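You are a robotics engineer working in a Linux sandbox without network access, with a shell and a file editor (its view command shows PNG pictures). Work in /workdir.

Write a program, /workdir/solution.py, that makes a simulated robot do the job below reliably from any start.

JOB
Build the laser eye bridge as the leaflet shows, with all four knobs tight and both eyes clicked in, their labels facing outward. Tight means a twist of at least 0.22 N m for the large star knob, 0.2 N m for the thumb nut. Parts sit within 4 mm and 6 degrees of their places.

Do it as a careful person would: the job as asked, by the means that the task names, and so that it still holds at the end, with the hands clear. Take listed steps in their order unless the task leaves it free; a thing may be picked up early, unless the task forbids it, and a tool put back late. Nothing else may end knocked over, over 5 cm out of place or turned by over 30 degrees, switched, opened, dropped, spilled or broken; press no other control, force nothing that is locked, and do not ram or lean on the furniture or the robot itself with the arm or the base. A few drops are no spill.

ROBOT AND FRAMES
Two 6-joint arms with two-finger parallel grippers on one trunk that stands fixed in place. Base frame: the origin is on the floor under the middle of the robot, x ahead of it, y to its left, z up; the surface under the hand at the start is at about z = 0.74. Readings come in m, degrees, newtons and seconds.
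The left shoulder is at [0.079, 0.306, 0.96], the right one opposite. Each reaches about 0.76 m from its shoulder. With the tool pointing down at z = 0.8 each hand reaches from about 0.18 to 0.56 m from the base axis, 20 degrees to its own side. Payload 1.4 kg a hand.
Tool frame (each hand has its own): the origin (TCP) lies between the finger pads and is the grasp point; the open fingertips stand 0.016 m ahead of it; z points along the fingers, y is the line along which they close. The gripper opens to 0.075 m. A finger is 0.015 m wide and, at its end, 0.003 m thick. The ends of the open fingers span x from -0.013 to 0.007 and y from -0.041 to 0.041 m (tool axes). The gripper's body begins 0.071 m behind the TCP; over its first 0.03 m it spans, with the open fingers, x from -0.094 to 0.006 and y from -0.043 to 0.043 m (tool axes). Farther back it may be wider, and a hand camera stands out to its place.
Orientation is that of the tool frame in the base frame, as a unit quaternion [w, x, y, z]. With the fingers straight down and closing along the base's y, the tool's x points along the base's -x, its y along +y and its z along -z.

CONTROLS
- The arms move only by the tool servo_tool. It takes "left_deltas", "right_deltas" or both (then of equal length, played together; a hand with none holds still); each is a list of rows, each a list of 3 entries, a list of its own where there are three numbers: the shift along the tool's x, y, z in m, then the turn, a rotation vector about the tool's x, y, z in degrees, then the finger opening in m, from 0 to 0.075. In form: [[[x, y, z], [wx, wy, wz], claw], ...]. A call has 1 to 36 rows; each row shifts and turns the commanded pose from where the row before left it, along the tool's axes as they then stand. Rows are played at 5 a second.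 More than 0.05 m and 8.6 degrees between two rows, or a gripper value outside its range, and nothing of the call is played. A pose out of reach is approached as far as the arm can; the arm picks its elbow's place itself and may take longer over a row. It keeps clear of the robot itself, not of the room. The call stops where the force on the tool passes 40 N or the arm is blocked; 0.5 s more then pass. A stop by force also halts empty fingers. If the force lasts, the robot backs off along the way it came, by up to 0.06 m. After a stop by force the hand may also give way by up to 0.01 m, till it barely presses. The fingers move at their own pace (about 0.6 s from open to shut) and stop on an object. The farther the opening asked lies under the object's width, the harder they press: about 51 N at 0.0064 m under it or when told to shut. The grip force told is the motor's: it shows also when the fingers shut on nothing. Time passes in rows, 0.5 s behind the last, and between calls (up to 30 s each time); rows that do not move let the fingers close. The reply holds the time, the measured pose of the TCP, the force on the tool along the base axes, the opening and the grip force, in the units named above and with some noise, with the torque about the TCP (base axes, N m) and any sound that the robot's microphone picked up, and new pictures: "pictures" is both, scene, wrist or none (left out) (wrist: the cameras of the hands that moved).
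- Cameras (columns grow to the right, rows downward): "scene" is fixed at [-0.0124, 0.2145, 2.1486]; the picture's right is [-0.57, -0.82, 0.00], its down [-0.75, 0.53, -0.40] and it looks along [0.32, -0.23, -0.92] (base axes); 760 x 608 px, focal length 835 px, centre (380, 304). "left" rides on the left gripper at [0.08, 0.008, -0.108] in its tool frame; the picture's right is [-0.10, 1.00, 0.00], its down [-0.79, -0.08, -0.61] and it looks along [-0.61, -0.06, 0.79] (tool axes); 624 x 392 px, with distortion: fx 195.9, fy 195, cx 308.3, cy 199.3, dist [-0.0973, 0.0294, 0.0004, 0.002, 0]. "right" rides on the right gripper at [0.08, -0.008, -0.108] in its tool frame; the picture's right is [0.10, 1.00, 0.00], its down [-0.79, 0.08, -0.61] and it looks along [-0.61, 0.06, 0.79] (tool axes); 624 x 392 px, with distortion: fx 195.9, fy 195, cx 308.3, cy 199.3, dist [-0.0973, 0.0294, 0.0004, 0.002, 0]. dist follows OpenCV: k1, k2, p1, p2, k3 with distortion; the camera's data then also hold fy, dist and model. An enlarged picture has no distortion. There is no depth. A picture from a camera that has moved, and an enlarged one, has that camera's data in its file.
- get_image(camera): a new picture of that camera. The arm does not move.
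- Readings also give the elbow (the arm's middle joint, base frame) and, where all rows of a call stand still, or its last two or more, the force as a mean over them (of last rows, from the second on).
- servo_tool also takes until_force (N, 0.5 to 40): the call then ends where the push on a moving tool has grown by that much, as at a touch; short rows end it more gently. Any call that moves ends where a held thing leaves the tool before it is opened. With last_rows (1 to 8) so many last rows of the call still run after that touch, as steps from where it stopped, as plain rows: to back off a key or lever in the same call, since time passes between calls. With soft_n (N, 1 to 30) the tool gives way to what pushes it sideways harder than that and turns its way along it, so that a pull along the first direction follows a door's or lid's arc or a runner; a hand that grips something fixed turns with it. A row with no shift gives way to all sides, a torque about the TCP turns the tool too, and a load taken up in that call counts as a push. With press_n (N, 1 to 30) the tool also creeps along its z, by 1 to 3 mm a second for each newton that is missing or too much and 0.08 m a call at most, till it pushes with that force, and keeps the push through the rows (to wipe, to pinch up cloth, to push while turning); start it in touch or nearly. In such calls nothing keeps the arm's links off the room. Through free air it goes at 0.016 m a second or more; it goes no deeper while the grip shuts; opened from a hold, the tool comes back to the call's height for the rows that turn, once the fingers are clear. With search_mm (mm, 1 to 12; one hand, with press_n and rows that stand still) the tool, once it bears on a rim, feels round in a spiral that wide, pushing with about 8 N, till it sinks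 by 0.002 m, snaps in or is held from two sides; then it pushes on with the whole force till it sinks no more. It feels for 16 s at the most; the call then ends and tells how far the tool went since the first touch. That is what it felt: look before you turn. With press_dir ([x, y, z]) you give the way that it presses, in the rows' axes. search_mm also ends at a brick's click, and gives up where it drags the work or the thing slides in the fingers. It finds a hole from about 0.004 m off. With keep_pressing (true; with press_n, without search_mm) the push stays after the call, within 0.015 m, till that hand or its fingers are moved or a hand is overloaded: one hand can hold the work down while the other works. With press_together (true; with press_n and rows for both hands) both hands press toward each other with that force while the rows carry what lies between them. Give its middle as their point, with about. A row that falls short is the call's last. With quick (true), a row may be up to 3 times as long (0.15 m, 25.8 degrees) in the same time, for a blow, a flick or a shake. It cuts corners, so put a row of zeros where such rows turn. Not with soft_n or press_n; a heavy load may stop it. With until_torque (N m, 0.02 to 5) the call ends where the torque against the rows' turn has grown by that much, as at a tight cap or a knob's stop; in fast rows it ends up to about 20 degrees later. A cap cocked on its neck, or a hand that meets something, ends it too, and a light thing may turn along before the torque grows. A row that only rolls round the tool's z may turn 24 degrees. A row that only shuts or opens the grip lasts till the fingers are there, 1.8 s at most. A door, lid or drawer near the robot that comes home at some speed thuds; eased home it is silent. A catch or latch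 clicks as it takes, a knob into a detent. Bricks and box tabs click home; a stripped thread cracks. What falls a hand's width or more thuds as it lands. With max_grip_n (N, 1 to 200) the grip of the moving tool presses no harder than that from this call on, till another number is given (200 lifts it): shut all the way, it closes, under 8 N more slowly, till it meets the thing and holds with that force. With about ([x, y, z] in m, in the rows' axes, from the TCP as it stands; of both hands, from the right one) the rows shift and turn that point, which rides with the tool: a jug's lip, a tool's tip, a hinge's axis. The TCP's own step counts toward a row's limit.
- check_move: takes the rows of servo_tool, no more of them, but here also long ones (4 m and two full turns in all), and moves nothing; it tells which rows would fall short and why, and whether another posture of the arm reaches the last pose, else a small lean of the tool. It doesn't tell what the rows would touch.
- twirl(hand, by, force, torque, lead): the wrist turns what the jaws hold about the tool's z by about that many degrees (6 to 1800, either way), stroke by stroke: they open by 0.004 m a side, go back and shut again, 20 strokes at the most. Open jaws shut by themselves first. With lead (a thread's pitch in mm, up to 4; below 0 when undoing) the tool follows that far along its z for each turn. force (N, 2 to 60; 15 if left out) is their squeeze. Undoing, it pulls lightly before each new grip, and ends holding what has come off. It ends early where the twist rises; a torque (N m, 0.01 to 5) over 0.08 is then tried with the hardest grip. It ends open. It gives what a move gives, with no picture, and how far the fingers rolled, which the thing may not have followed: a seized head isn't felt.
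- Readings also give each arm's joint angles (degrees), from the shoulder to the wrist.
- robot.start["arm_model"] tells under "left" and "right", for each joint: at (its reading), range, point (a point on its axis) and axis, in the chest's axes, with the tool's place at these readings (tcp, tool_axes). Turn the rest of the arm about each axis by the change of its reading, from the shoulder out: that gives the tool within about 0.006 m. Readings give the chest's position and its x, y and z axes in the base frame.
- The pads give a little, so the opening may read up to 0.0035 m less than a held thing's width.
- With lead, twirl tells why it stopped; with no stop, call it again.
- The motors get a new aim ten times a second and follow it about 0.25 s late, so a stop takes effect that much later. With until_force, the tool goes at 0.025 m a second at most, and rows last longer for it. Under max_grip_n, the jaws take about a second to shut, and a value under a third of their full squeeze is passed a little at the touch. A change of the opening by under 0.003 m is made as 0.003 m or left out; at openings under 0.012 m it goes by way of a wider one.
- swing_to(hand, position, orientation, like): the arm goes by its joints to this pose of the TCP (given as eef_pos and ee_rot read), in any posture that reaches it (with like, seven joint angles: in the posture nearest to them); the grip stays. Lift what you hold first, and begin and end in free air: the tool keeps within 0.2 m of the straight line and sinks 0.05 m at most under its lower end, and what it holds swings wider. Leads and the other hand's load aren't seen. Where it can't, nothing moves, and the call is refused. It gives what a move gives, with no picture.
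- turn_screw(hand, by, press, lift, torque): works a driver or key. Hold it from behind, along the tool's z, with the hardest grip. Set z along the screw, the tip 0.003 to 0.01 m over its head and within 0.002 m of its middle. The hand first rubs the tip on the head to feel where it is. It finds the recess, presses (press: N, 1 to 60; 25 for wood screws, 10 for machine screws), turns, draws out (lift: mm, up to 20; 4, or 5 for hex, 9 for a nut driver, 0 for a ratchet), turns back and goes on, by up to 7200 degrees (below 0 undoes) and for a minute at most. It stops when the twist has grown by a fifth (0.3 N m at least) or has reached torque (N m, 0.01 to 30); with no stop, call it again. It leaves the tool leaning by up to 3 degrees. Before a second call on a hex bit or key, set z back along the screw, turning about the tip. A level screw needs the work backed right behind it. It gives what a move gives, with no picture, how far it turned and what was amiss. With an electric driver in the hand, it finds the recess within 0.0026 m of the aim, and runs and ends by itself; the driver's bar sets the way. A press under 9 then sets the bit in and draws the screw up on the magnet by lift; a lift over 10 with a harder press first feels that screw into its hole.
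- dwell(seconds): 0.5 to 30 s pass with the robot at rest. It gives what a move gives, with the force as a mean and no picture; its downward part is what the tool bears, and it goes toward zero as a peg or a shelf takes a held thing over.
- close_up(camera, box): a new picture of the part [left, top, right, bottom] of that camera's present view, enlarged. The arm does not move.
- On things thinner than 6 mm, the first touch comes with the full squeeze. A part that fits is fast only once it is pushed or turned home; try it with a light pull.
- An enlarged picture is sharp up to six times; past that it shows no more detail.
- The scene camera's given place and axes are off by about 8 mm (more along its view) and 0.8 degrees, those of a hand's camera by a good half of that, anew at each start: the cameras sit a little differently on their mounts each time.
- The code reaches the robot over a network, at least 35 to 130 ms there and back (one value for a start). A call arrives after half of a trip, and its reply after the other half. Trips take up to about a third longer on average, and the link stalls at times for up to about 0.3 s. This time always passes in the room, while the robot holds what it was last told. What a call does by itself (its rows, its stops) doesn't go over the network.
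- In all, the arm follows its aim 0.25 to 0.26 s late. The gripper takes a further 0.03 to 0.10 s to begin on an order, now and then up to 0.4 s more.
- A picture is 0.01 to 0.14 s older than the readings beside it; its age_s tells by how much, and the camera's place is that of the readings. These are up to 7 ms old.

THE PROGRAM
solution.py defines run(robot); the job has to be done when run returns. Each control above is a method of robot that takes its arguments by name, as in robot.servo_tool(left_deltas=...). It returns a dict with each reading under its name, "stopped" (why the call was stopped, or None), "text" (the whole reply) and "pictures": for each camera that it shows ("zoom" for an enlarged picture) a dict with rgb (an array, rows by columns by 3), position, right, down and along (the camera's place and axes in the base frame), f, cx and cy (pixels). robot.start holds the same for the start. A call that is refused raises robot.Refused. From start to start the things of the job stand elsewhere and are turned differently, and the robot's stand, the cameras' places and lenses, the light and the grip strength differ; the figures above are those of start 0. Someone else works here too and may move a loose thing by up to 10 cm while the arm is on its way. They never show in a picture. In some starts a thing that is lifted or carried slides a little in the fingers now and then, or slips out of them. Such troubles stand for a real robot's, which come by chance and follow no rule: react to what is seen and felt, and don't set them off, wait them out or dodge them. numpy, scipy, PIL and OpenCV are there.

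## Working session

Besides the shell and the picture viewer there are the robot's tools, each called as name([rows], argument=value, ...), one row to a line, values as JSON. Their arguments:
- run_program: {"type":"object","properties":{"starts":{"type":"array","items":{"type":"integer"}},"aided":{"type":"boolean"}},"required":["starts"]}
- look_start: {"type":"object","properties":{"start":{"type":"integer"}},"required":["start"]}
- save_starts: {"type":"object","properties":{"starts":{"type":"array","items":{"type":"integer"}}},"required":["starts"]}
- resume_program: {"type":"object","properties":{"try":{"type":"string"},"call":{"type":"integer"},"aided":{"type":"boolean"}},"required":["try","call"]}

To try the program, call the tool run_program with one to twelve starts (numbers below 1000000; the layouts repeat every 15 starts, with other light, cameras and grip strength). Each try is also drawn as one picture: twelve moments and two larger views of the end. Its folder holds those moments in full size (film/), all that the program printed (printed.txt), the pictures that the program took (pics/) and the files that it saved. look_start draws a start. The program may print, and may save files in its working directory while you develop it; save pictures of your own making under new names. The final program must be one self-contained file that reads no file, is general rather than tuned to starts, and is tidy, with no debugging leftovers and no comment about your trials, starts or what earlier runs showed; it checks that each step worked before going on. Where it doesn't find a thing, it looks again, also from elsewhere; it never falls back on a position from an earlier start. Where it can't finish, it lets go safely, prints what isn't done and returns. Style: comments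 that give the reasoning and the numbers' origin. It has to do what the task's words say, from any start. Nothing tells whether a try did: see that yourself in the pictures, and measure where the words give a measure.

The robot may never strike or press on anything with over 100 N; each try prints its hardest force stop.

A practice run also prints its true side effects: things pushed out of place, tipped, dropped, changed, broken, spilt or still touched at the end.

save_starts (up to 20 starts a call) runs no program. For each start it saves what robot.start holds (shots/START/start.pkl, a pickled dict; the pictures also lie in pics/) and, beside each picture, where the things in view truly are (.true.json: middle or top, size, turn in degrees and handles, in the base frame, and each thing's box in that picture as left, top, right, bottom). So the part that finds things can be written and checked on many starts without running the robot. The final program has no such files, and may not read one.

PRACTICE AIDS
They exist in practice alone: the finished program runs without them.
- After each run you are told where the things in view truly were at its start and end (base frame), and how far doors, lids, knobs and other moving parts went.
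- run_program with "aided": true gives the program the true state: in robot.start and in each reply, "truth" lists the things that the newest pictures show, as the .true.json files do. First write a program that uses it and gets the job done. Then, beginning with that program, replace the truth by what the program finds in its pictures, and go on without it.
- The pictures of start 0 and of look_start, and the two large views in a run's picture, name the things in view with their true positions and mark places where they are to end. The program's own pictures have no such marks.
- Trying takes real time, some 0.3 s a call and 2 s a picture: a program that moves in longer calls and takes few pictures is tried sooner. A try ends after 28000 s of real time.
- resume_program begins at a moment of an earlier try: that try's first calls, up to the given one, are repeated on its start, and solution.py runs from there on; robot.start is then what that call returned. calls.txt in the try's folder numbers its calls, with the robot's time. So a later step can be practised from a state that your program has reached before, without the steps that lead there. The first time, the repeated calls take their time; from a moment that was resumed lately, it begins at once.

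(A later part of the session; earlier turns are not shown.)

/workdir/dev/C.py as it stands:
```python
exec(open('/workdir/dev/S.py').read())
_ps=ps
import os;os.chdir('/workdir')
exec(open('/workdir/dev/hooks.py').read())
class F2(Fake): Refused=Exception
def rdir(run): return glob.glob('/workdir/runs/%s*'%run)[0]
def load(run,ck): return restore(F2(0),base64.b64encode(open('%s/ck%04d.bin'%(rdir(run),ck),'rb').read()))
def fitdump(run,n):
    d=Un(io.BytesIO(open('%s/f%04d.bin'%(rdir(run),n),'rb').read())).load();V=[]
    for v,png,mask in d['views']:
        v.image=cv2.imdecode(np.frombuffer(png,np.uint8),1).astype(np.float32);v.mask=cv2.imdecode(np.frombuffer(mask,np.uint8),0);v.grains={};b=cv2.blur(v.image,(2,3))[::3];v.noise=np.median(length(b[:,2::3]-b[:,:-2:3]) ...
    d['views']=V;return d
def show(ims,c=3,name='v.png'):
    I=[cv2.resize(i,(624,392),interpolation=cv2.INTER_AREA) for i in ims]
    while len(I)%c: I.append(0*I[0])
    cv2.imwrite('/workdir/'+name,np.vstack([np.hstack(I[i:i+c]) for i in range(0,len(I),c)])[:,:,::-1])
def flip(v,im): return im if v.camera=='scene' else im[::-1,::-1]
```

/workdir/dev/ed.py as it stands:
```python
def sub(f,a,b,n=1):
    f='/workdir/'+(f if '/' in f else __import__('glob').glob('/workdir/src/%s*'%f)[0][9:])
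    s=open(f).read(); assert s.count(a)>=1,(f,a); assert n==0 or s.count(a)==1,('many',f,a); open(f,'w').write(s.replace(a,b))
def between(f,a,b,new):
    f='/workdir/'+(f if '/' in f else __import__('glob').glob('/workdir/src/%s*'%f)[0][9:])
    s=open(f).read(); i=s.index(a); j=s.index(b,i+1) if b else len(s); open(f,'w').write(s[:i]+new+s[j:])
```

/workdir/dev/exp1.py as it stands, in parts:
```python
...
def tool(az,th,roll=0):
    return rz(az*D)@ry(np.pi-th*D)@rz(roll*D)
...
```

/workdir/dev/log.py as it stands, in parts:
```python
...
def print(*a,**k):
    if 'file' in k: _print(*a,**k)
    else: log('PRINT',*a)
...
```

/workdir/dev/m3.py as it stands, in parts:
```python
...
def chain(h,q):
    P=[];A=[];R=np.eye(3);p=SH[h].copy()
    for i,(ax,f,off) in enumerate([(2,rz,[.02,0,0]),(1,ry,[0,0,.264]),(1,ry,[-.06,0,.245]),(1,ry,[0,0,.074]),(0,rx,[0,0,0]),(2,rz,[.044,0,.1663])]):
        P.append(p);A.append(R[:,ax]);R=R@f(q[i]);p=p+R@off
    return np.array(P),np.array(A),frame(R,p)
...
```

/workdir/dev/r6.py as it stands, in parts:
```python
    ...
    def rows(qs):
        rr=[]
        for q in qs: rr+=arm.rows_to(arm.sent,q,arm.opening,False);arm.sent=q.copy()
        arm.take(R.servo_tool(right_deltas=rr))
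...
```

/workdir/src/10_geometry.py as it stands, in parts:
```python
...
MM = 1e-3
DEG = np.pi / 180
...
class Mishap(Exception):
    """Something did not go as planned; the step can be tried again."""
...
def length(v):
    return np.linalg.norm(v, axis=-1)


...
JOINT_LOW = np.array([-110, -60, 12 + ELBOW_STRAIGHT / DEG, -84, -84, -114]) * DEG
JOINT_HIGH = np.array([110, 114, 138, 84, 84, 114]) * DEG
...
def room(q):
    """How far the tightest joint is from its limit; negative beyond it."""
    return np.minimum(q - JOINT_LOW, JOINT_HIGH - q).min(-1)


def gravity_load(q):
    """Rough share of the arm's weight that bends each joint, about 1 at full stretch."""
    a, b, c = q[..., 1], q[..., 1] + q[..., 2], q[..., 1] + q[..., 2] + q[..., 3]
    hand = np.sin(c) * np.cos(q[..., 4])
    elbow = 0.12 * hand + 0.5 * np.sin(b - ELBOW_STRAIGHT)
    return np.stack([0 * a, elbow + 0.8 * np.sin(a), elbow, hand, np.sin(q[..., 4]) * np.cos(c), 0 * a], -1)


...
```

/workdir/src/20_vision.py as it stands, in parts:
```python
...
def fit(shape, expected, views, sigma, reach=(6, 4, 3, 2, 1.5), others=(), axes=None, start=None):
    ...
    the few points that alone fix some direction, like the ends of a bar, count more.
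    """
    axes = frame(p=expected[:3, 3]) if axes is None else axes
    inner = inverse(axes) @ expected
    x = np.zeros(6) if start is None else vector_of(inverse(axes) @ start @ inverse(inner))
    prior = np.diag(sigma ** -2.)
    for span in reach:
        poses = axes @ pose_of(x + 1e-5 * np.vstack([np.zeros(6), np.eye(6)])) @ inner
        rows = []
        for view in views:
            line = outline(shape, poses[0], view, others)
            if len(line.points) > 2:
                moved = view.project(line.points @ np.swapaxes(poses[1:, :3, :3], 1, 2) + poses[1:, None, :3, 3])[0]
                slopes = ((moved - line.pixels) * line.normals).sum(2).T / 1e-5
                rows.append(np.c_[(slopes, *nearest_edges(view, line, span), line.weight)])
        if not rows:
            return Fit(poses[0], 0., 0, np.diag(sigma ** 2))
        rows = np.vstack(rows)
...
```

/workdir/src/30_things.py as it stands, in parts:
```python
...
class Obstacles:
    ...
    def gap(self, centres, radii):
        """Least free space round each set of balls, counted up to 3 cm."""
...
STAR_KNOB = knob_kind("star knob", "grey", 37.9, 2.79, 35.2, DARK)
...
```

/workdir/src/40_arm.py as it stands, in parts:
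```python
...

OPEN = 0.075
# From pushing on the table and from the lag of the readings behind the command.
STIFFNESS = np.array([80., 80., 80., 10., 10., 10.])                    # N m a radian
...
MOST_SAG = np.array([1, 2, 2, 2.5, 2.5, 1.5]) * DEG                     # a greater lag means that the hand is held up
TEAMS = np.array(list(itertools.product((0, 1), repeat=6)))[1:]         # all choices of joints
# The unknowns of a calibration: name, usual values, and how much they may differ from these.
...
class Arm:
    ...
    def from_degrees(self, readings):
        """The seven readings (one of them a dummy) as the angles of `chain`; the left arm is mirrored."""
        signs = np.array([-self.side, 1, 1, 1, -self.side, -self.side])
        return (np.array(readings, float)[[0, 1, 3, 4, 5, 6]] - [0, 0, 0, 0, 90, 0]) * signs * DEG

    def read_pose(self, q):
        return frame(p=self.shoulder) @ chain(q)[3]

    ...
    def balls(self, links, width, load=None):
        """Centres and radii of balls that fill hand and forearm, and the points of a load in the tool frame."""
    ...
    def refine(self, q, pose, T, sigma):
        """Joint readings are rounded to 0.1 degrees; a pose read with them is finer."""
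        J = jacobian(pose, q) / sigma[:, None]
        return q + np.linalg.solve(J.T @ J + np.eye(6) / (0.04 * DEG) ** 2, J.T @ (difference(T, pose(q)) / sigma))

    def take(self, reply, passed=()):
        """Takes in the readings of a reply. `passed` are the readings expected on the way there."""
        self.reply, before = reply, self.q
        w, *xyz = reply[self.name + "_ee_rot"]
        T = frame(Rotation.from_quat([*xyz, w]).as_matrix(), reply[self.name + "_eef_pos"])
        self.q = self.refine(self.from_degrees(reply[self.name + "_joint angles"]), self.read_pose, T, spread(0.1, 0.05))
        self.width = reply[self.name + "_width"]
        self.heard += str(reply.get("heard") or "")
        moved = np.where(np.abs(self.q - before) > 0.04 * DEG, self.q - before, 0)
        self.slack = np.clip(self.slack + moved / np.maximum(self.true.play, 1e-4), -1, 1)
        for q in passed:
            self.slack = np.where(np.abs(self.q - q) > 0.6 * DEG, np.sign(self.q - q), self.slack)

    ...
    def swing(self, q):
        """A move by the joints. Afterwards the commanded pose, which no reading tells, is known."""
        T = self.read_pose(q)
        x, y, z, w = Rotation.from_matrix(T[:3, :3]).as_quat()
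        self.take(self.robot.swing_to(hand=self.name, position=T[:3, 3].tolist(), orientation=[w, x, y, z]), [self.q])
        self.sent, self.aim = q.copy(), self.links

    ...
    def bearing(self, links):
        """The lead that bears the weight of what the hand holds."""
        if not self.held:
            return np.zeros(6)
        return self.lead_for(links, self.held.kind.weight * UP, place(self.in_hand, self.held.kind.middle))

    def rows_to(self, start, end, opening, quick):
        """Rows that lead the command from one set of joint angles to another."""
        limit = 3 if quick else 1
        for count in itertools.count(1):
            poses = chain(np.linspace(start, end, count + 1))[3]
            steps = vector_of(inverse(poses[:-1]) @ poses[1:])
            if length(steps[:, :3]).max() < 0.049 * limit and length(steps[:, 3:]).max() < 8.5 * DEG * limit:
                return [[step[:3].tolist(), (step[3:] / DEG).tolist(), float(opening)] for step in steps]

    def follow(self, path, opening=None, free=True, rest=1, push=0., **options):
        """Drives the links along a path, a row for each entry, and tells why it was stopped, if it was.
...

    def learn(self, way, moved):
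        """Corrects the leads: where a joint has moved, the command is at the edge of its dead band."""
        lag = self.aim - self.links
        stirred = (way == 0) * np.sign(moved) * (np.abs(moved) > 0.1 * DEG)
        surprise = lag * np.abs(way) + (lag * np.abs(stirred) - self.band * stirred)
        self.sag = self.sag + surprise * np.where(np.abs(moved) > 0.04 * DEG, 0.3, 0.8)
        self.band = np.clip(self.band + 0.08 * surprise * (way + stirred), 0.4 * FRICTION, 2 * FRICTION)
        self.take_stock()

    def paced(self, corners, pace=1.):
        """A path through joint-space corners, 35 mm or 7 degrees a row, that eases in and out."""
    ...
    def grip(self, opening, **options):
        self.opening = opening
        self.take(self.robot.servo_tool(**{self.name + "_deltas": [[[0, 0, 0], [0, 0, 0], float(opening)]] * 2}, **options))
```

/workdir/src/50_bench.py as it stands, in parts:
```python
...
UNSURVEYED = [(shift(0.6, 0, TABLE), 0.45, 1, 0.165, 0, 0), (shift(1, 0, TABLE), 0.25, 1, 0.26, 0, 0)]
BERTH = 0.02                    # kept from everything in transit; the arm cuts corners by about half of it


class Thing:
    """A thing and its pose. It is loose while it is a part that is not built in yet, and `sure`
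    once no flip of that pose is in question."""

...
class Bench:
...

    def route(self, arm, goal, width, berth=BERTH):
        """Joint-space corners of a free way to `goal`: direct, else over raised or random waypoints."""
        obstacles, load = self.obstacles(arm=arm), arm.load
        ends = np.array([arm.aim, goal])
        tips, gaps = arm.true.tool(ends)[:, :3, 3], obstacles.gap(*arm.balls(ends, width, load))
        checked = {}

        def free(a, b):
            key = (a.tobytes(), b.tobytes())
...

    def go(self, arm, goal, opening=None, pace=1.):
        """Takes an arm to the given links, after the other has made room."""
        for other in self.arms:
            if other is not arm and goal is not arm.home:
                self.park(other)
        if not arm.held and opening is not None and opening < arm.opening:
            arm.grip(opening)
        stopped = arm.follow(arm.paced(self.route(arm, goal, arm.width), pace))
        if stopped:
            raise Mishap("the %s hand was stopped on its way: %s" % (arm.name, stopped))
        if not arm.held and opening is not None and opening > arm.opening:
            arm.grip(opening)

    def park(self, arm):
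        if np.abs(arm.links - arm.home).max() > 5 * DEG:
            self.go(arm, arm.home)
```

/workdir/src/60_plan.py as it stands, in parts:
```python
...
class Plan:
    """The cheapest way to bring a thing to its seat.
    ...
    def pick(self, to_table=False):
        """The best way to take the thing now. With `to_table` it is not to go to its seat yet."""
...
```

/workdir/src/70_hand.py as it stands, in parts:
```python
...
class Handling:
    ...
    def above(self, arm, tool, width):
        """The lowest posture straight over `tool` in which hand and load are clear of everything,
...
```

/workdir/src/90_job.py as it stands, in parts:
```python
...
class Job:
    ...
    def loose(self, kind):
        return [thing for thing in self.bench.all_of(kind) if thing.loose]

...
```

```bash
cd /workdir && cat src/75_join.py src/90_job.py
```

```text
# ----------------------------------------------------------------------------------------------
# Joining a held part to the bridge
# ----------------------------------------------------------------------------------------------

HOVER = 4 * MM                  # the gap at which a part is lined up
TOUCH = 2.5                     # newtons with which a part is slid over its seat or started on its thread
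# Where such a slide leads, along and across the line of sight. The part trails it by some 4 mm.
SWEEP = np.array([(6, 0), (-6.5, 0), (6, 1.5), (-6.5, -1.5), (-1, 5.5), (-1, -5.5), (0, 0)]) * MM
BITE = 8 * MM                   # how far past the rim a part is sent at first; on the rim that makes 1 or 2 N


class Joining(Handling):
    def nominal(self, seat):
        return self.bench.all_of(BASE)[0].T @ seat.local

    def see_seat(self, arm, seat, views, part):
        """The seat's pose in the arm's own reckoning, from the outlines of what is built there, or None."""
        bench, nominal = self.bench, self.nominal(seat)
        reach = 0.025 if seat.kind is EYE else 0.09
        built = [thing for thing in bench.things if not thing.loose and thing.kind in seat.supports
                 and Obstacles(thing.kind.obstacles(thing.T)).distances(place(nominal, seat.marks)).min() < reach]
        axes = frame(p=place(nominal, seat.marks.mean(0) + seat.depth * UP))
        shape = Shape()
        for thing in built:
            shape.add(thing.kind.shape, inverse(nominal) @ thing.T)
        others = bench.around(nominal[:3, 3], 0.15, built + [arm.held, seat.thing]) + [(seat.kind.shape, part)]
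        # The calibration is good to a millimetre or two, and knows the tilt better than any picture.
        # Only a hanger can stand askew: it has play round its stud, and the posts in their sockets.
        sigma = spread(1.5, [0.5, 0.5, 2] if seat.kind is EYE else [0.05, 0.05, 0.4])
        found = steady_fit(shape, nominal, views, sigma, others=others, axes=axes)
        if found.quality < FOUND - 0.2:          # bright metal and threads show their edges poorly
            return None
        if seat.screwed:                # a post's stud has play in the bar
            stud = fit(stud_shape(1, seat.depth / MM), found.T, views, spread([0.4, 0.4, 0.1], 0.05), SHORT_REACH,
                       others, axes)
            found = stud if stud.quality > FOUND - 0.15 and stud.support > 20 else found
        return found.T

    def views_of(self, arm, seat, part):
        """One picture of the part and its seat, and a closer one of each place where they meet."""
        both = np.vstack([place(T, seat.kind.corners) for T in (part, self.nominal(seat))])
        meetings = place(shift(z=seat.depth) @ self.nominal(seat), seat.marks)
        return ([self.bench.look(arm, both, 0.06 if seat.kind is HANGER else 0.03)]
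                + [self.bench.look(arm, [point], 0.04 if seat.guided else 0.022) for point in meetings])

    def measure(self, arm, seat, copy, known=None):
        """Measures part and seat in the same pictures, so that the camera's own error drops out.
        `known` is the seat's pose as seen a moment ago; it serves if the seat is hidden now."""
        views, thing = self.views_of(arm, seat, arm.tool @ arm.in_hand), arm.held
        self.check_hold(arm, views, 2)
        if self.votes(thing, arm.tool @ arm.in_hand, views[0])[0] < 0:
            thing.sure = False
            raise Mishap("the %s is the wrong way round" % thing.kind.name)
        seen = self.see_seat(arm, seat, views, arm.tool @ arm.in_hand)
        if seen is None and known is None:
            raise Mishap("the seat of the %s cannot be made out" % seat.kind.name)
        return known if seen is None else seen @ copy

    def line_up(self, arm, seat, copy):
        """Brings the part to hover where a turn of the shoulder alone takes it onto its seat; returns the seat's pose."""
        mark, home = frame(p=seat.marks.mean(0)), None
        for _ in range(5):
            home = self.measure(arm, seat, copy, home)
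            point = arm.in_hand @ mark
            touch = arm.true.links(shift(z=seat.depth) @ home @ shift(y=-MM * seat.guided) @ inverse(arm.in_hand))
            goal = arm.true.tool(touch - HOVER * arm.dip(point)) @ point
            error = difference(goal, arm.tool @ point)
            if np.abs(error / seat.tolerance).max() < 1.2 or self.entered(arm, seat, home):
                break
            if length(error[:3]) > 4 * MM or length(error[3:]) > 2 * DEG:
                arm.line(goal @ inverse(point), 0.2)
            arm.settle(goal, seat.tolerance, point)
        return home

    def height(self, arm, seat, home):
        """How far the part's marks are above home, at the most."""
        return (place(arm.tool @ arm.in_hand, seat.marks) - place(home, seat.marks))[:, 2].max()

    def entered(self, arm, seat, home):
        """A knob gets no farther than the start of its thread; on the stud's tip it stands 1 to 2 mm higher."""
        off = length((place(arm.tool @ arm.in_hand, seat.marks) - place(home, seat.marks))[:, :2]).max()
        needed = -0.6 * MM if seat.screwed else min(3 * MM, seat.depth / 3)
        return seat.depth - self.height(arm, seat, home) > needed and off < 4 * MM

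    @staticmethod
    def feel(arm, seat, home):
        """Slides a part about that bears on the rim, mostly along the line of sight, in which a picture tells
        least. A guided part can only be off along the bar."""
        sight = home[:3, 0] if seat.guided else unit((home[:3, 3] - arm.camera_pose[:3, 3]) * [1, 1, 0])
        across, lean = (np.zeros(3), 2 * MM * home[:3, 1]) if seat.guided else (np.cross(UP, sight), 0)
        arm.aim, start, stops = arm.links, arm.tool, SWEEP @ [sight, across] + lean
        for a, b in zip([np.zeros(3), *stops], stops):
            arm.bear_down(frame(p=np.linspace(a, b, 2 + int(length(b - a) / (2 * MM)))[1:]) @ start, TOUCH)

    @staticmethod
    def comes_away(arm):
        """Lifts a part off its seat. If it has caught there, this pulls with 3 N, too little to lift the bridge."""
        arm.aim, start = arm.links, arm.tool
        arm.line(shift(z=0.014) @ start, 0.15, free=False, rest=2)
        return arm.tool[2, 3] - start[2, 3] > 5 * MM

    def offer(self, arm, seat, copy):
        """One try at getting the part past the rim; returns the seat's pose if it has worked."""
        home = self.line_up(arm, seat, copy)
        if seat.guided:
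            arm.line(frame(p=3 * MM * home[:3, 1]) @ arm.tool, 0.15, free=False)
        way = max(self.height(arm, seat, home) - seat.depth + BITE, 0) * arm.dip(arm.in_hand)
        arm.nudge(way, np.linspace(0, 1, 7)[1:], free=False, rest=2)
        for search in (True,) if seat.screwed else (False, True):
            if search:
                self.feel(arm, seat, home)
            home = self.measure(arm, seat, copy, home)
            if self.entered(arm, seat, home):
                return home
        return None

    def enter(self, arm, seat, T):
        """Gets the part past the rim of its seat; returns the seat's pose."""
        copy, arrival = inverse(self.nominal(seat)) @ T, seat.motions(self.bench.all_of(BASE)[0].T)[1] @ T
        self.carry(arm, arrival)
        arm.line(arrival @ inverse(arm.in_hand))
        for _ in range(4):
            try:
                home = self.offer(arm, seat, copy)
            except Mishap:
                if seat.screwed and arm.width > 3 * MM and not self.comes_away(arm):
                    return T
                raise
            if home is not None:
                return home
            if not self.comes_away(arm) and seat.screwed:
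                return T
        raise Mishap("the %s does not go into its seat" % seat.kind.name)

    def lower(self, arm, seat, home):
        """Takes the part the rest of the way, or a knob onto the start of its thread."""
        if seat.kind is POST:           # held lightly, it can swivel and does not wedge
            arm.grip(arm.width - 0.5 * MM)
        arm.aim = arm.links
        if seat.screwed:
            axis = place(arm.tool, arm.in_hand[:3, 3])
            arm.bear_down(about(axis, turn(2, np.linspace(0, -FIRST_TURN, 16))) @ arm.tool, TOUCH)
            return arm.tool @ arm.in_hand
        arm.line(shift(z=-2 * MM) @ home @ inverse(arm.in_hand), 0.15, free=False, rest=2)
        return home

    def gauge(self, arm, seat):
        """Measures a part that was let go: how high it stands over its seat, or None if it is not upright on it."""
        thing = seat.thing
        views, others = self.views_of(arm, seat, thing.T), self.bench.around(thing.middle, 0.15, [thing])
        seen = self.see_seat(arm, seat, views, thing.T)
        if seen is None:
            return None
        home = seen @ inverse(self.nominal(seat)) @ seat.home
        guesses = shift(z=np.linspace(0, seat.depth, 2 + int(seat.depth / 0.008))) @ frame(thing.T[:3, :3], home[:3, 3])
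        guesses = sorted(guesses, key=lambda T: length(T[:3, 3] - thing.T[:3, 3]))
        fits = []
        for guess, twist in itertools.product(guesses, turns(18)[:3 if seat.screwed else 1]):
            fits.append(steady_fit(thing.kind.shape, guess @ twist, views, spread([1, 1, 2], [2, 2, 5]), others=others))
            if fits[-1].quality > SURE:
                break
        found = max(fits, key=lambda each: each.quality)
        if found.quality < FOUND:
            return None
        thing.T = found.T
        errors = place(found.T, seat.marks) - place(home, seat.marks)
        upright = length(errors[:, :2]).max() < 4 * MM and found.T[:3, 2] @ home[:3, 2] > np.cos(5 * DEG)
        return errors[:, 2].max() if upright else None

    def inspect(self, seat, arm=None):
        """Gauges a part from where the arm stands, and if that shows nothing, from elsewhere."""
        points = place(seat.home, seat.kind.balls[::len(seat.kind.balls) // 12])
        toward = unit(UP - 2 * X)           # from the side, where heights show best
        for arm in itertools.chain([arm] if arm else [], self.bench.vantages(points, toward, [seat.thing], 2)):
            height = self.gauge(arm, seat)
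            if arm.width < OPEN - 3 * MM:
                self.rise(arm)
            if height is not None:
                return height
        return None

    def join(self, arm, seat, T):
        thing = arm.held
        thing.T = self.enter(arm, seat, T)
        seat.thing, seat.home = thing, T
        for each in self.bench.arms:
            each.heard = ""
        try:
            thing.T = self.lower(arm, seat, thing.T)
        finally:                        # a part that has caught would pull the bridge out of its sockets
            self.let_go(arm)
        self.accept(seat, arm)

    def accept(self, seat, arm=None):
        """Checks a part that was left on its seat. If it does not sit there, it counts as loose again."""
        thing, height = seat.thing, self.inspect(seat, arm)
        if height is None or height > seat.proud:
            seat.thing = None
            raise Mishap("the %s does not sit in its place" % seat.kind.name)
        thing.T = frame(thing.T[:3, :3], seat.home[:3, 3] + height * UP) if seat.screwed else seat.home
        thing.loose, seat.done = False, not seat.screwed and seat.kind is not EYE
# ----------------------------------------------------------------------------------------------
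# The job
# ----------------------------------------------------------------------------------------------

TRIES = 40                      # steps, mishaps included, that one seat may take; it needs 2 to 6
PATIENCE = 4                    # mishaps with one grasp, after which the part is taken anew


class Job:
    def __init__(self, robot):
        self.bench = Bench(robot)
        self.survey, self.hands, self.seats = Survey(self.bench), Fastening(self.bench), leaflet_steps()
        self.fumbles = 0

    def get_ready(self):
        bench = self.bench
        for arm in bench.arms:
            arm.swing(arm.home)
            arm.take_stock()
        if not self.survey.find([BASE]):
            raise GiveUp("the base is nowhere to be seen")
        Calibrator(bench).run()
        self.survey.find()
        bench.unknown = [] if bench.all_of(LEAFLET) else UNSURVEYED[1:]

    def holder(self):
        return next((arm for arm in self.bench.arms if arm.held), None)

    def loose(self, kind):
        return [thing for thing in self.bench.all_of(kind) if thing.loose]

    def open_seats(self, kind):
        return [seat for seat in self.seats if seat.kind is kind and not seat.done]

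    def advance(self, seat):
        """Takes one step toward filling a seat; True once that is done."""
        if self.holder():
            self.deliver(self.holder(), self.holder().held.kind is not seat.kind)
        elif not seat.thing:
            self.fetch(seat)
        elif seat.thing.loose:
            self.hands.accept(seat)
        elif seat.screwed:
            self.hands.screw_down(seat)
        else:
            self.hands.press_home(seat)
        return seat.done

    def in_the_way(self, seat):
        """The loose things that a part would brush as it comes down to this seat."""
        base = self.bench.all_of(BASE)[0].T
        poses = shift(z=np.arange(0, 0.06, 0.01))[:, None] @ seat.motions(base) @ base @ seat.local
        points = np.vstack([place(T, seat.kind.balls) for T in poses.reshape(-1, 4, 4)])
        return [thing for thing in self.bench.things
                if thing.loose and Obstacles(thing.obstacles()).gap(points, 0) < BERTH / 2]

    def take_away(self, thing):
        """Picks up a loose thing that is to lie elsewhere; False if no hand can."""
        choice = Plan(self.bench, thing, self.open_seats(thing.kind)[-1]).pick(to_table=True)
        if choice.arm:
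            self.hands.pick(thing, choice)
        return bool(choice.arm)

    def fetch(self, seat):
        self.survey.catch_up()
        if not self.loose(seat.kind):
            self.survey.refuted = []
            self.survey.find([seat.kind])
        if not self.loose(seat.kind):
            raise GiveUp("the %s is nowhere to be seen" % seat.kind.name)
        in_the_way = self.in_the_way(seat)
        if any(self.take_away(thing) for thing in in_the_way if thing.kind is not seat.kind):
            return
        things = [thing for thing in in_the_way if thing.kind is seat.kind] or self.loose(seat.kind)
        options = [(Plan(self.bench, thing, seat).pick(), thing) for thing in things if thing.sure]
        options = [(choice, thing) for choice, thing in options if choice.arm]
        unsure = [thing for thing in things if not thing.sure]
        if options:
            choice, thing = min(options, key=lambda option: option[0].cost)
            self.hands.pick(thing, choice)
        elif unsure:
            self.hands.orient(min(unsure, key=lambda thing: thing.middle[0]))
        else:                           # unless a closer look finds it lying otherwise
            for thing in things:
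                self.bench.forget(thing)
            raise Mishap("the %s is out of reach" % seat.kind.name)

    def deliver(self, arm, to_table):
        """Takes the held thing to its seat, or to a place on the way there."""
        seat, index, T = self.open_seats(arm.held.kind)[0], None, None
        if self.fumbles < 2 * PATIENCE:
            to_table = to_table or not arm.held.sure or self.fumbles >= PATIENCE
            index, T = Plan(self.bench, arm.held, seat).put(arm, to_table)
        if index is None:
            self.hands.set_aside(arm)
        elif index:
            self.hands.put_down(arm, T)
        else:
            self.hands.join(arm, seat, T)

    def bring_forward(self):
        """Takes one step in fetching the parts that the bridge would put almost out of reach; True if none is left."""
        if self.holder():
            self.deliver(self.holder(), True)
        self.survey.catch_up()
        base = self.bench.all_of(BASE)[0]
        for thing in self.bench.things:
            x, y, _ = place(inverse(base.T), thing.middle)
            if thing.loose and thing.kind is not POST and y > 0 and abs(x) < 0.25:
                seat = self.open_seats(thing.kind)[-1]
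                bridge = [row for each in self.seats[:self.seats.index(seat)]
                          for row in Thing(each.kind, base.T @ each.local, built=True).obstacles()]
                later, now = (Plan(self.bench, thing, seat, extra).ease() for extra in (bridge, []))
                if later > now + REGRASP and self.take_away(thing):
                    return False
        return True

    def recover(self):
        """After a mishap: notes what has left the hands, and draws them back from whatever they touch."""
        bench = self.bench
        reply = bench.robot.dwell(seconds=1)
        for arm in bench.arms:
            arm.take(reply)
            if arm.held and arm.width < 3 * MM:
                self.hands.lose(arm)
            if np.abs(arm.sent - arm.q).max() > 4 * DEG:
                arm.swing(arm.q)
            if bench.obstacles().gap(*arm.balls(arm.links, arm.width, arm.load)) < BERTH / 2:
                self.hands.withdraw(arm)

    def persist(self, step, tries=TRIES):
        """Repeats a step through mishaps till it tells that it is done. False if it never does."""
        shaken = False
        for _ in range(tries):
            try:
                if shaken:
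                    shaken = False
                    self.recover()
                if not self.holder():
                    self.fumbles = 0
                if step():
                    return True
            except (Mishap, self.bench.robot.Refused) as mishap:
                print("Step not done, as %s; trying again." % mishap)
                shaken, self.fumbles = True, self.fumbles + 1
        return False

    def build(self):
        for seat in self.seats:
            if seat is self.seats[1]:           # the last moment at which nothing tall stands on the base
                self.persist(self.bring_forward, 12)
            if not self.persist(lambda: self.advance(seat)):
                raise GiveUp("the %s cannot be put in its place" % seat.kind.name)

    def stand_clear(self):
        """Sets down whatever is still held, and takes both hands away."""
        self.recover()
        if self.holder():
            self.deliver(self.holder(), True)
        for arm in self.bench.arms:
            self.bench.park(arm)
        return True


def run(robot):
    job = Job(robot)
    try:
        job.get_ready()
        job.build()
        print("The bridge is built: all four knobs are tight and both eyes are clicked in.")
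    except (GiveUp, Mishap, robot.Refused) as reason:
        undone = ", ".join(seat.kind.name for seat in job.seats if not seat.done)
        print("Stopped, as %s. Not in place and fast: %s." % (reason, undone))
    if not job.persist(job.stand_clear, 12):
        print("The hands could not be taken away.")
```

```bash
cd /workdir && cat src/80_screw.py && python dev/t42.py 2>&1 | head -12
```

```text
# ----------------------------------------------------------------------------------------------
# Fastening: knobs are screwed down, eyes are pressed home
# ----------------------------------------------------------------------------------------------

PITCH = 1.25 * MM
# A seated knob resists by 0.02 N m more with each degree. About 0.1 N m of a reading is the wrist's
# own friction, so this reading is well over the 0.22 N m that the job asks for.
TIGHT = 0.5
# Where the upper pad meets an eye, in the eye's frame; the fingertip then stays 6 mm short of the hanger's web.
EYE_TOP = np.array([0, -6, 50]) * MM
STACK = (51 + POCKET_FLOOR) * MM            # from there to the hanger's underside, while the eye sits on its catch


class Fastening(Joining):
    def wrench(self, thing):
        """The best arm, its tool pose at the start of a stroke, and the stroke: a whole number of lobes.

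        The arms cannot point straight down this far out, so the leaning hand swings round the knob.
        """
        kind, obstacles = thing.kind, Obstacles(self.bench.obstacles([thing]).rows[1:])
        upright = frame(p=thing.T[:3, 3]) @ turn(2, np.arctan2(thing.T[1, 0], thing.T[0, 0]))
        tools = (upright @ turn(2, -np.arange(0, 360, 10) * DEG))[:, None] @ kind.grasps[kind.costs == 0]
        options = []
        for arm in self.bench.arms:
            costs = strain(arm, tools, kind.widths[0] + RELEASE, shift(z=np.array([-0.008, 0.01])), obstacles, True)
            for steps in (6, 12, 18):
                worst = np.max([np.roll(costs, -step, 0) for step in range(steps + 1)], 0)
                best = np.unravel_index(worst.argmin(), worst.shape)
                options.append((worst[best] + 24 / steps, arm, tools[best], steps * 10 * DEG))
        cost, *best = min(options, key=lambda option: option[0])
        if np.isinf(cost):
            raise Mishap("no hand can turn the %s" % kind.name)
        return best

    def screw_down(self, seat):
        bench, thing, home = self.bench, seat.thing, seat.home
        (arm, tool, stroke), flats, assumed = self.wrench(thing), thing.kind.widths[0], thing.T
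        bench.go(arm, self.above(arm, tool, flats + RELEASE), flats + RELEASE)
        height = self.gauge(arm, seat)
        if height is None:              # hidden from here; the grip will tell whether it is there
            thing.T, height = assumed, assumed[2, 3] - home[2, 3]
        axis = thing.T[:3, 3]
        tool = frame(p=axis - assumed[:3, 3]) @ tool
        arm.line(tool)
        arm.settle(tool, spread(1, 1.5), rounds=3)

        def poses(start, end, step):
            angles = np.linspace(start, end, 2 + int(abs(end - start) / step))[1:]
            return about(axis, turn(2, -angles)) @ tool

        def angle():
            return -difference(arm.tool, about(axis, turn(2, -stroke / 2)) @ tool)[5] + stroke / 2

        tight, descent = False, PITCH * stroke / (2 * np.pi)
        for count in range(int((height + 2 * PITCH) / descent) + 2):
            # 3 mm under the knob's width, the grip is half as hard as it can be and slips before it can do harm.
            arm.grip(flats - 3 * MM)
            if arm.reply[arm.name + "_finger_force"] < 3:
                arm.grip(flats + RELEASE)
                thing.loose = True
                raise Mishap("the %s is not between the fingers" % thing.kind.name)
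            arm.aim = arm.links
            watch = {"until_torque": 0.12} if height < PITCH + descent else {}      # a watched turn is slow
            if arm.bear_down(poses(0, stroke, 7 * DEG), TOUCH * (count < 3), **watch) or arm.twist > TIGHT / 2:
                tight = self.tighten(arm, stroke - angle())
            arm.relax()
            arm.grip(flats + RELEASE)
            if tight:
                break
            sunk = min(descent, max(height, 0))
            height, axis, tool = height - sunk, axis - sunk * UP, shift(z=-sunk) @ tool
            arm.aim = arm.links
            arm.follow(arm.paced(np.vstack([arm.links, arm.true.links(poses(angle(), 0, 15 * DEG))]), 1.15))
        closing = arm.tool[:3, 1]
        thing.T = frame(p=axis) @ turn(2, np.arctan2(-closing[0], closing[1]))
        seen = self.inspect(seat, arm)
        height = height if seen is None else seen
        thing.T = frame(thing.T[:3, :3], home[:3, 3] + height * UP)
        if not tight or height > 2 * MM:
            raise Mishap("the %s is not tight yet" % thing.kind.name)
        seat.done = True

    @staticmethod
    def tighten(arm, room_left):
        """Turns on with the hardest grip, in steps that add 0.3 N m at the most. True once the knob is tight."""
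        arm.grip(0)
        arm.aim, start, twists = arm.links, arm.tool, []
        for angle in np.arange(2 * DEG, min(room_left + 8 * DEG, 50 * DEG), 2 * DEG):
            arm.bear_down([about(place(start, PINCH), turn(2, -angle)) @ start], 0)
            twists.append(arm.twist)
            if arm.twist > TIGHT:
                return True
        # A weak grip slips before that; four readings over 0.4 N m prove as much.
        return sum(twist > 0.8 * TIGHT for twist in twists) >= 4

    def clamp(self, thing):
        """The best arm to pinch an eye into its hanger, and its tool poses in the eye's frame: in front and round them."""
        poses, obstacles = [], self.bench.obstacles()
        for heading, tilt, side, back in itertools.product(range(40, 141, 5), range(78, 91, 2), (-1, 1), (26, 34, 42)):
            hand = pointing(heading * DEG, tilt * DEG) @ turn(2, side * np.pi / 2)
            there = frame(p=EYE_TOP) @ hand @ shift(y=-side * STACK / 2) @ frame(p=-PINCH)
            poses.append([frame(p=-back * MM * level_axis(heading)) @ there, there])
        tools, options = thing.T @ np.array(poses), []
        for arm in self.bench.arms:
            costs = strain(arm, tools, OPEN, np.eye(4)[None], obstacles, most_lean=np.pi).max(1)
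            costs = costs - 25 * tools[:, 1, 2, 2]          # each degree off level takes 1 mm from the lower finger's hold
            live = np.isfinite(costs)
            if live.any():                  # the level hand only just fits between the robot's stand and the bridge
                gaps = obstacles.gap(*arm.balls(arm.true.links(tools[live, 0]), OPEN))
                costs[live] += 150 * np.maximum(1.2 * BERTH - gaps, 0)
            options.append((costs.min(), arm, *poses[costs.argmin()]))
        cost, *best = min(options, key=lambda option: option[0])
        if np.isinf(cost):
            raise Mishap("no hand can press the %s home" % thing.kind.name)
        return best

    @staticmethod
    def reach(arm, goal, tolerance):
        arm.line(goal, 0.15)
        arm.settle(goal, tolerance, rounds=3)
        if np.abs(difference(goal, arm.tool) / tolerance).max() > 3:
            raise Mishap("the %s hand does not get where it should" % arm.name)

    def press_home(self, seat):
        """Pinches an eye into its hanger, one finger over and one under them, till it is heard to snap in.

        The catch takes up to 25 N. To push so hard, the soft arm would have to be wound up by 10 cm
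        and would leap if it slipped; the jaws give twice that force and put no load on the bridge.
        """
        thing = seat.thing
        arm, front, there = self.clamp(thing)
        self.bench.go(arm, arm.true.links(thing.T @ front), OPEN)
        self.reach(arm, thing.T @ front, spread(5, 2))
        try:
            self.reach(arm, thing.T @ (front + there) / 2, spread(3, 1.5))
            seen = self.see_seat(arm, seat, self.views_of(arm, seat, thing.T), thing.T)
            home = thing.T if seen is None else seen            # the open jaws have 1 cm to spare on either side
            self.reach(arm, shift(z=-1.5 * MM) @ home @ there, spread([1.5, 3, 1.5], 2))    # the upper finger touches first
            arm.grip(STACK + 6 * MM)
            arm.grip(0)
            seat.pinches += abs(arm.width + 2 * MM - STACK) < 2.5 * MM          # catch and pads give 1 mm each
        finally:
            arm.grip(OPEN)
            arm.aim = arm.links
            arm.line(thing.T @ front, 0.2, free=False)
        # A snap can go unheard; an eye that two full pinches have held all the way down is in.
        if seat.pinches + self.snapped() < 2:
            raise Mishap("the %s has not clicked in" % thing.kind.name)
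        seat.done = True

    def snapped(self):
        return any(sound in arm.heard for arm in self.bench.arms for sound in ("snap", "click"))


[0.58 0.18 0.76]
left 2.2724800914966394 [51.43  4.51 95.9  68.91  0.76  6.28] 0.0182
[[ 51.   5.  96.  69.   1.   6.]
 [ 51. -30. 116.  84.   1.   6.]
 [ 28. -52.  63.  18.  22.  57.]
 [-10.  55.  66.  40.  25.  56.]
 [-10.  55.  66.  40.  25.  56.]]
65
1 [51.  1. 98. 70.  1.  6.] [235. 516. 999.] gap 115 ball 8 [226. 522. 984.] ob [  0.   0. 800.]
2 [ 51.  -6. 102.  73.   1.   6.] [ 214.  491. 1011.] gap 106 ball 8 [205. 496. 996.] ob [  0.   0. 800.]
3 [ 51. -13. 106.  76.   1.   6.] [ 193.  464. 1019.] gap 104 ball 8 [ 184.  470. 1004.] ob [  0.   0. 800.]
4 [ 51. -20. 110.  79.   1.   6.] [ 172.  438. 1023.] gap 106 ball 8 [ 163.  444. 1008.] ob [  0.   0. 800.]
```

```bash
cd /workdir && cat > /tmp/e1.py <<'EOF'
exec(open('/workdir/dev/ed.py').read())
sub('40','''    def rows_to(self, start, end, opening, quick):
        """Rows that lead the command from one set of joint angles to another."""
        limit = 3 if quick else 1
''','''    @staticmethod
    def rows_to(start, end, opening):
        """Rows that lead the command from one set of joint angles to another, each just under the robot's limit."""
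''')
sub('40','''< 0.049 * limit and length(steps[:, 3:]).max() < 8.5 * DEG * limit:''','''< 0.049 and length(steps[:, 3:]).max() < 8.5 * DEG:''')
between('40','''        rows = []
        for links, way''','''    def learn(''','''        rows, commands = [], []
        for links, way, more, self.opening in zip(path, ways, np.broadcast_to(push, path.shape), openings):
            command = links + self.band * way + self.bearing(links) + self.sag + more
            rows += self.rows_to(self.sent, command, self.opening)
            commands += list(np.linspace(self.sent, command, len(rows) - len(commands) + 1)[1:])
            self.sent, self.aim = command, links
        rows += [[[0, 0, 0], [0, 0, 0], float(self.opening)]] * rest
        for end in range(MOST_ROWS, len(rows) + MOST_ROWS, MOST_ROWS):
            try:
                reply = self.robot.servo_tool(**{self.name + "_deltas": rows[end - MOST_ROWS:end]}, **options)
            except self.robot.Refused as refusal:
                reply = {**self.robot.dwell(seconds=0.5), "stopped": str(refusal)}
            # Rows are steps: after a call that has ended early, the next ones would lead somewhere else.
            astray = end < len(commands) and np.abs(self.angles_in(reply) - commands[end - 1]).max() > ASTRAY
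            if reply["stopped"] or astray:
                self.take(reply)
                self.sent, self.aim = self.q.copy(), self.links
                self.swing(self.q)
                return reply["stopped"] or "it has left its path"
        self.take(reply, passed + self.true.play * self.slack)
        if free:
            # In free air the tool ends within 12 mm of its aim.
            if np.abs(self.aim - self.links).max() > ASTRAY or length((self.true.tool(self.aim) - self.tool)[:3, 3]) > 0.022:
                self.sag = np.zeros(6)
                self.swing(self.q)
                return "it fell short of its aim"
            self.learn(ways[-1], self.links - before)
        return None

''')
sub('40','''TEAMS = np.array''','''ASTRAY = 8 * DEG                                                        # a greater lag means that rows were left out
TEAMS = np.array''')
sub('40','''OPEN = 0.075
''','''OPEN, MOST_ROWS = 0.075, 36             # the robot's limits
''')
sub('40','''    def read_pose(self, q):''','''    def angles_in(self, reply):
        return self.from_degrees(reply[self.name + "_joint angles"])

    def read_pose(self, q):''')
sub('40','''self.refine(self.from_degrees(reply[self.name + "_joint angles"]), self.read_pose''','''self.refine(self.angles_in(reply), self.read_pose''')

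between('50','''    def route(self''','''    def go(self''','''    def route(self, arm, goal, berth):
        """Joint-space corners of a free way to `goal`: direct, else over raised or random waypoints. None if none is found."""
        obstacles, load, width = self.obstacles(arm=arm), arm.load, arm.width
        ends = np.array([arm.aim, goal])
        tips, gaps = arm.true.tool(ends)[:, :3, 3], obstacles.gap(*arm.balls(ends, width, load))
        least_reach, checked = min(wrist_reach(ends).min() - 0.01, LEAST_REACH), {}

        def free(a, b):
            key = (a.tobytes(), b.tobytes())
            if key not in checked:
                path = np.linspace(a, b, 3 + int(np.abs(b - a) @ [1, 1, 1, 0.6, 0.6, 0.3] / (2 * DEG)))
                # Near a tight end the berth may be less; it has to widen on the way out.
                away = length(arm.true.tool(path)[:, None, :3, 3] - tips)
                need = np.minimum((gaps + 0.2 * np.maximum(away - 0.02, 0)).min(1), berth) - 2 * MM
                checked[key] = wrist_reach(path).min() > least_reach and all(
                    (obstacles.gap(*arm.balls(path[part::4], width, load)) >= need[part::4]).all()
                    for part in (2, 0, 1, 3) if part < len(path))
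            return checked[key]

        def raised(links):
            return np.clip(links + RAISES, np.minimum(links, JOINT_LOW), np.maximum(links, JOINT_HIGH))

        def extent(way):
            return length(np.diff(way, axis=0)).sum()

        starts, finishes = ([via for via in raised(end) if free(end, via)] for end in ends)
        ways = sorted(([ends[0], a, b, goal] for a, b in itertools.product(starts, finishes)), key=extent)
        detours = []
        for _, a, b, _ in itertools.islice(itertools.cycle(ways), 80):
            via = np.clip((a + b) / 2 + self.chance.normal([0, -20, 10, 0, 0, 0], 18) * DEG, JOINT_LOW, JOINT_HIGH)
            detours.append([ends[0], a, via, b, goal])
        return next((way for way in ways + sorted(detours, key=extent) if all(map(free, way[1:-2], way[2:-1]))), None)

''')
between('50','''    def go(self''','''        if stopped:
            raise Mishap("the %s hand was stopped on its way''','''    def go(self, arm, goal, opening=None):
        """Takes an arm to the given links, after the other has made room."""
        for other in self.arms:
            if other is not arm and goal is not arm.home:
                self.park(other)
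        if not arm.held and opening is not None and opening < arm.opening:
            arm.grip(opening)
        for share in (1, 0.5, 0.25):            # a narrow way is taken slowly, so that corners are cut less
            way = self.route(arm, goal, share * BERTH)
            if way:
                break
        else:
            raise Mishap("there is no free way for the %s hand" % arm.name)
        stopped = arm.follow(arm.paced(way, max(share, 0.4)))
''')
sub('50','''BERTH = 0.02                    # kept from everything in transit; the arm cuts corners by about half of it
''','''BERTH = 0.02                    # kept from everything in transit; the arm cuts corners by about half of it
LEAST_REACH = 0.13              # nearer to the first joint's axis, a small step of the wrist swings the whole arm
# Ways to raise the hand before and after a transit: turns of shoulder, elbow and wrist.
RAISES = np.array([(0, *turns, 0, 0) for turns in ((0, 0, 0), (-7, 0, 7), (-15, 0, 15), (-15, 0, 0), (-35, 20, 15),
                                                   (-28, 0, 28), (-30, 0, 0), (-53, 25, 28), (-57, 15, 42))]) * DEG
''')
sub('10','''def gravity_load(q):''','''def wrist_reach(q):
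    """How far the wrist stands out from the first joint's axis."""
    wrist = chain(q)[2][..., :3, 3]
    return wrist[..., 0] * np.cos(q[..., 0]) + wrist[..., 1] * np.sin(q[..., 0])


def gravity_load(q):''')
EOF
python /tmp/e1.py; sed -i 's/RAISES = np.array(\[(0, \*turns, 0, 0) for turns in/RAISES = np.array([(0, *three, 0, 0) for three in/' src/50_bench.py
cat > dev/t43.py <<'EOF'
exec(open('/workdir/dev/C.py').read())
import time
j=load('039_start53',480);b=j.bench
L,R=b.arms;R.q=R.aim=R.home
th=[t for t in j.loose(STAR_KNOB)][0];print(th.middle)
c=Plan(b,th,j.seats[7]).pick();print(c.arm.name,c.cost,L.links/DEG,L.width)
g=j.hands.above(L,c.tool,c.opening)
for s in (1,.5,.25):
    t=time.time();r=b.route(L,g,s*BERTH);print(s,time.time()-t,r and (np.array(r)/DEG).round(), r and wrist_reach(np.array(r)))
EOF
python dev/t43.py
```

```text
[0.58 0.18 0.76]
left 2.2724800914966394 [51.43  4.51 95.9  68.91  0.76  6.28] 0.0182
1 0.04717683792114258 [[ 51.   5.  96.  69.   1.   6.]
 [ 51.   5.  96.  69.   1.   6.]
 [-10.  40.  66.  40.  25.  56.]
 [-10.  55.  66.  40.  25.  56.]] [0.31 0.31 0.48 0.5 ]
0.5 0.0472867488861084 [[ 51.   5.  96.  69.   1.   6.]
 [ 51.   5.  96.  69.   1.   6.]
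 [-10.  40.  66.  40.  25.  56.]
 [-10.  55.  66.  40.  25.  56.]] [0.31 0.31 0.48 0.5 ]
0.25 0.04772663116455078 [[ 51.   5.  96.  69.   1.   6.]
 [ 51.   5.  96.  69.   1.   6.]
 [-10.  40.  66.  40.  25.  56.]
 [-10.  55.  66.  40.  25.  56.]] [0.31 0.31 0.48 0.5 ]
```

```bash
cd /workdir && cat > dev/t44.py <<'EOF'
exec(open('/workdir/dev/C.py').read())
import time,collections
cnt=collections.Counter();tm=[]
for run in sorted(glob.glob('/workdir/runs/039*')):
    cks=sorted(glob.glob(run+'/ck*.bin'))
    prev={}
    for f in cks:
        j=load(run.split('/')[-1],int(f[-8:-4]));b=j.bench
        for a in b.arms:
            if np.abs(a.links-a.home).max()<5*DEG: continue
            o=[x for x in b.arms if x is not a][0]
            for name,g in (('home',a.home),('prev',prev.get(a.name))):
                if g is None or b.obstacles(arm=a).gap(*a.balls(g,a.width,a.load))<0.005: continue
                t=time.time()
                for s in (1,.5,.25):
                    r=b.route(a,g,s*BERTH)
                    if r: break
                tm.append(time.time()-t)
                cnt[(s,r and len(r))]+=1
                if not r or s<1 or len(r)>4: print(run[-2:],f[-8:-4],name,s,r and (np.array(r)/DEG).round().astype(int).tolist())
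            prev[a.name]=a.links
print(cnt,max(tm))
EOF
timeout 550 python dev/t44.py 2>&1 | tail -30
```

```text
50 1017 prev 1 [[-11, 33, 69, 61, 31, 51], [-11, 33, 69, 61, 31, 51], [19, 37, 68, 40, 22, 2], [-6, 57, 71, 20, 6, 4], [-6, 57, 71, 20, 6, 4]]
53 1245 home 0.5 [[63, 65, 91, -64, 72, -89], [63, 50, 91, -64, 72, -89], [-52, 5, 97, 69, -1, -7], [-52, 5, 97, 69, -1, -7]]
53 1245 prev 1 [[63, 65, 91, -64, 72, -89], [63, 65, 91, -64, 72, -89], [67, 21, 118, 5, 55, -19], [16, 32, 95, 60, -37, 57], [16, 47, 95, 60, -37, 57]]
53 1248 prev 0.5 [[-5, 67, 48, 32, -32, -72], [-5, 67, 48, 32, -32, -72], [63, 37, 90, -34, 72, -87], [63, 65, 90, -62, 72, -87]]
56 0404 prev 1 [[-42, 27, 118, 24, 40, 71], [-42, -1, 118, 52, 40, 71], [-2, 28, 97, 27, 19, 39], [-17, 53, 76, 14, 16, 17], [-17, 53, 76, 14, 16, 17]]
Counter({(1, 4): 1036, (1, 5): 3, (0.5, 4): 2}) 0.9246969223022461
```

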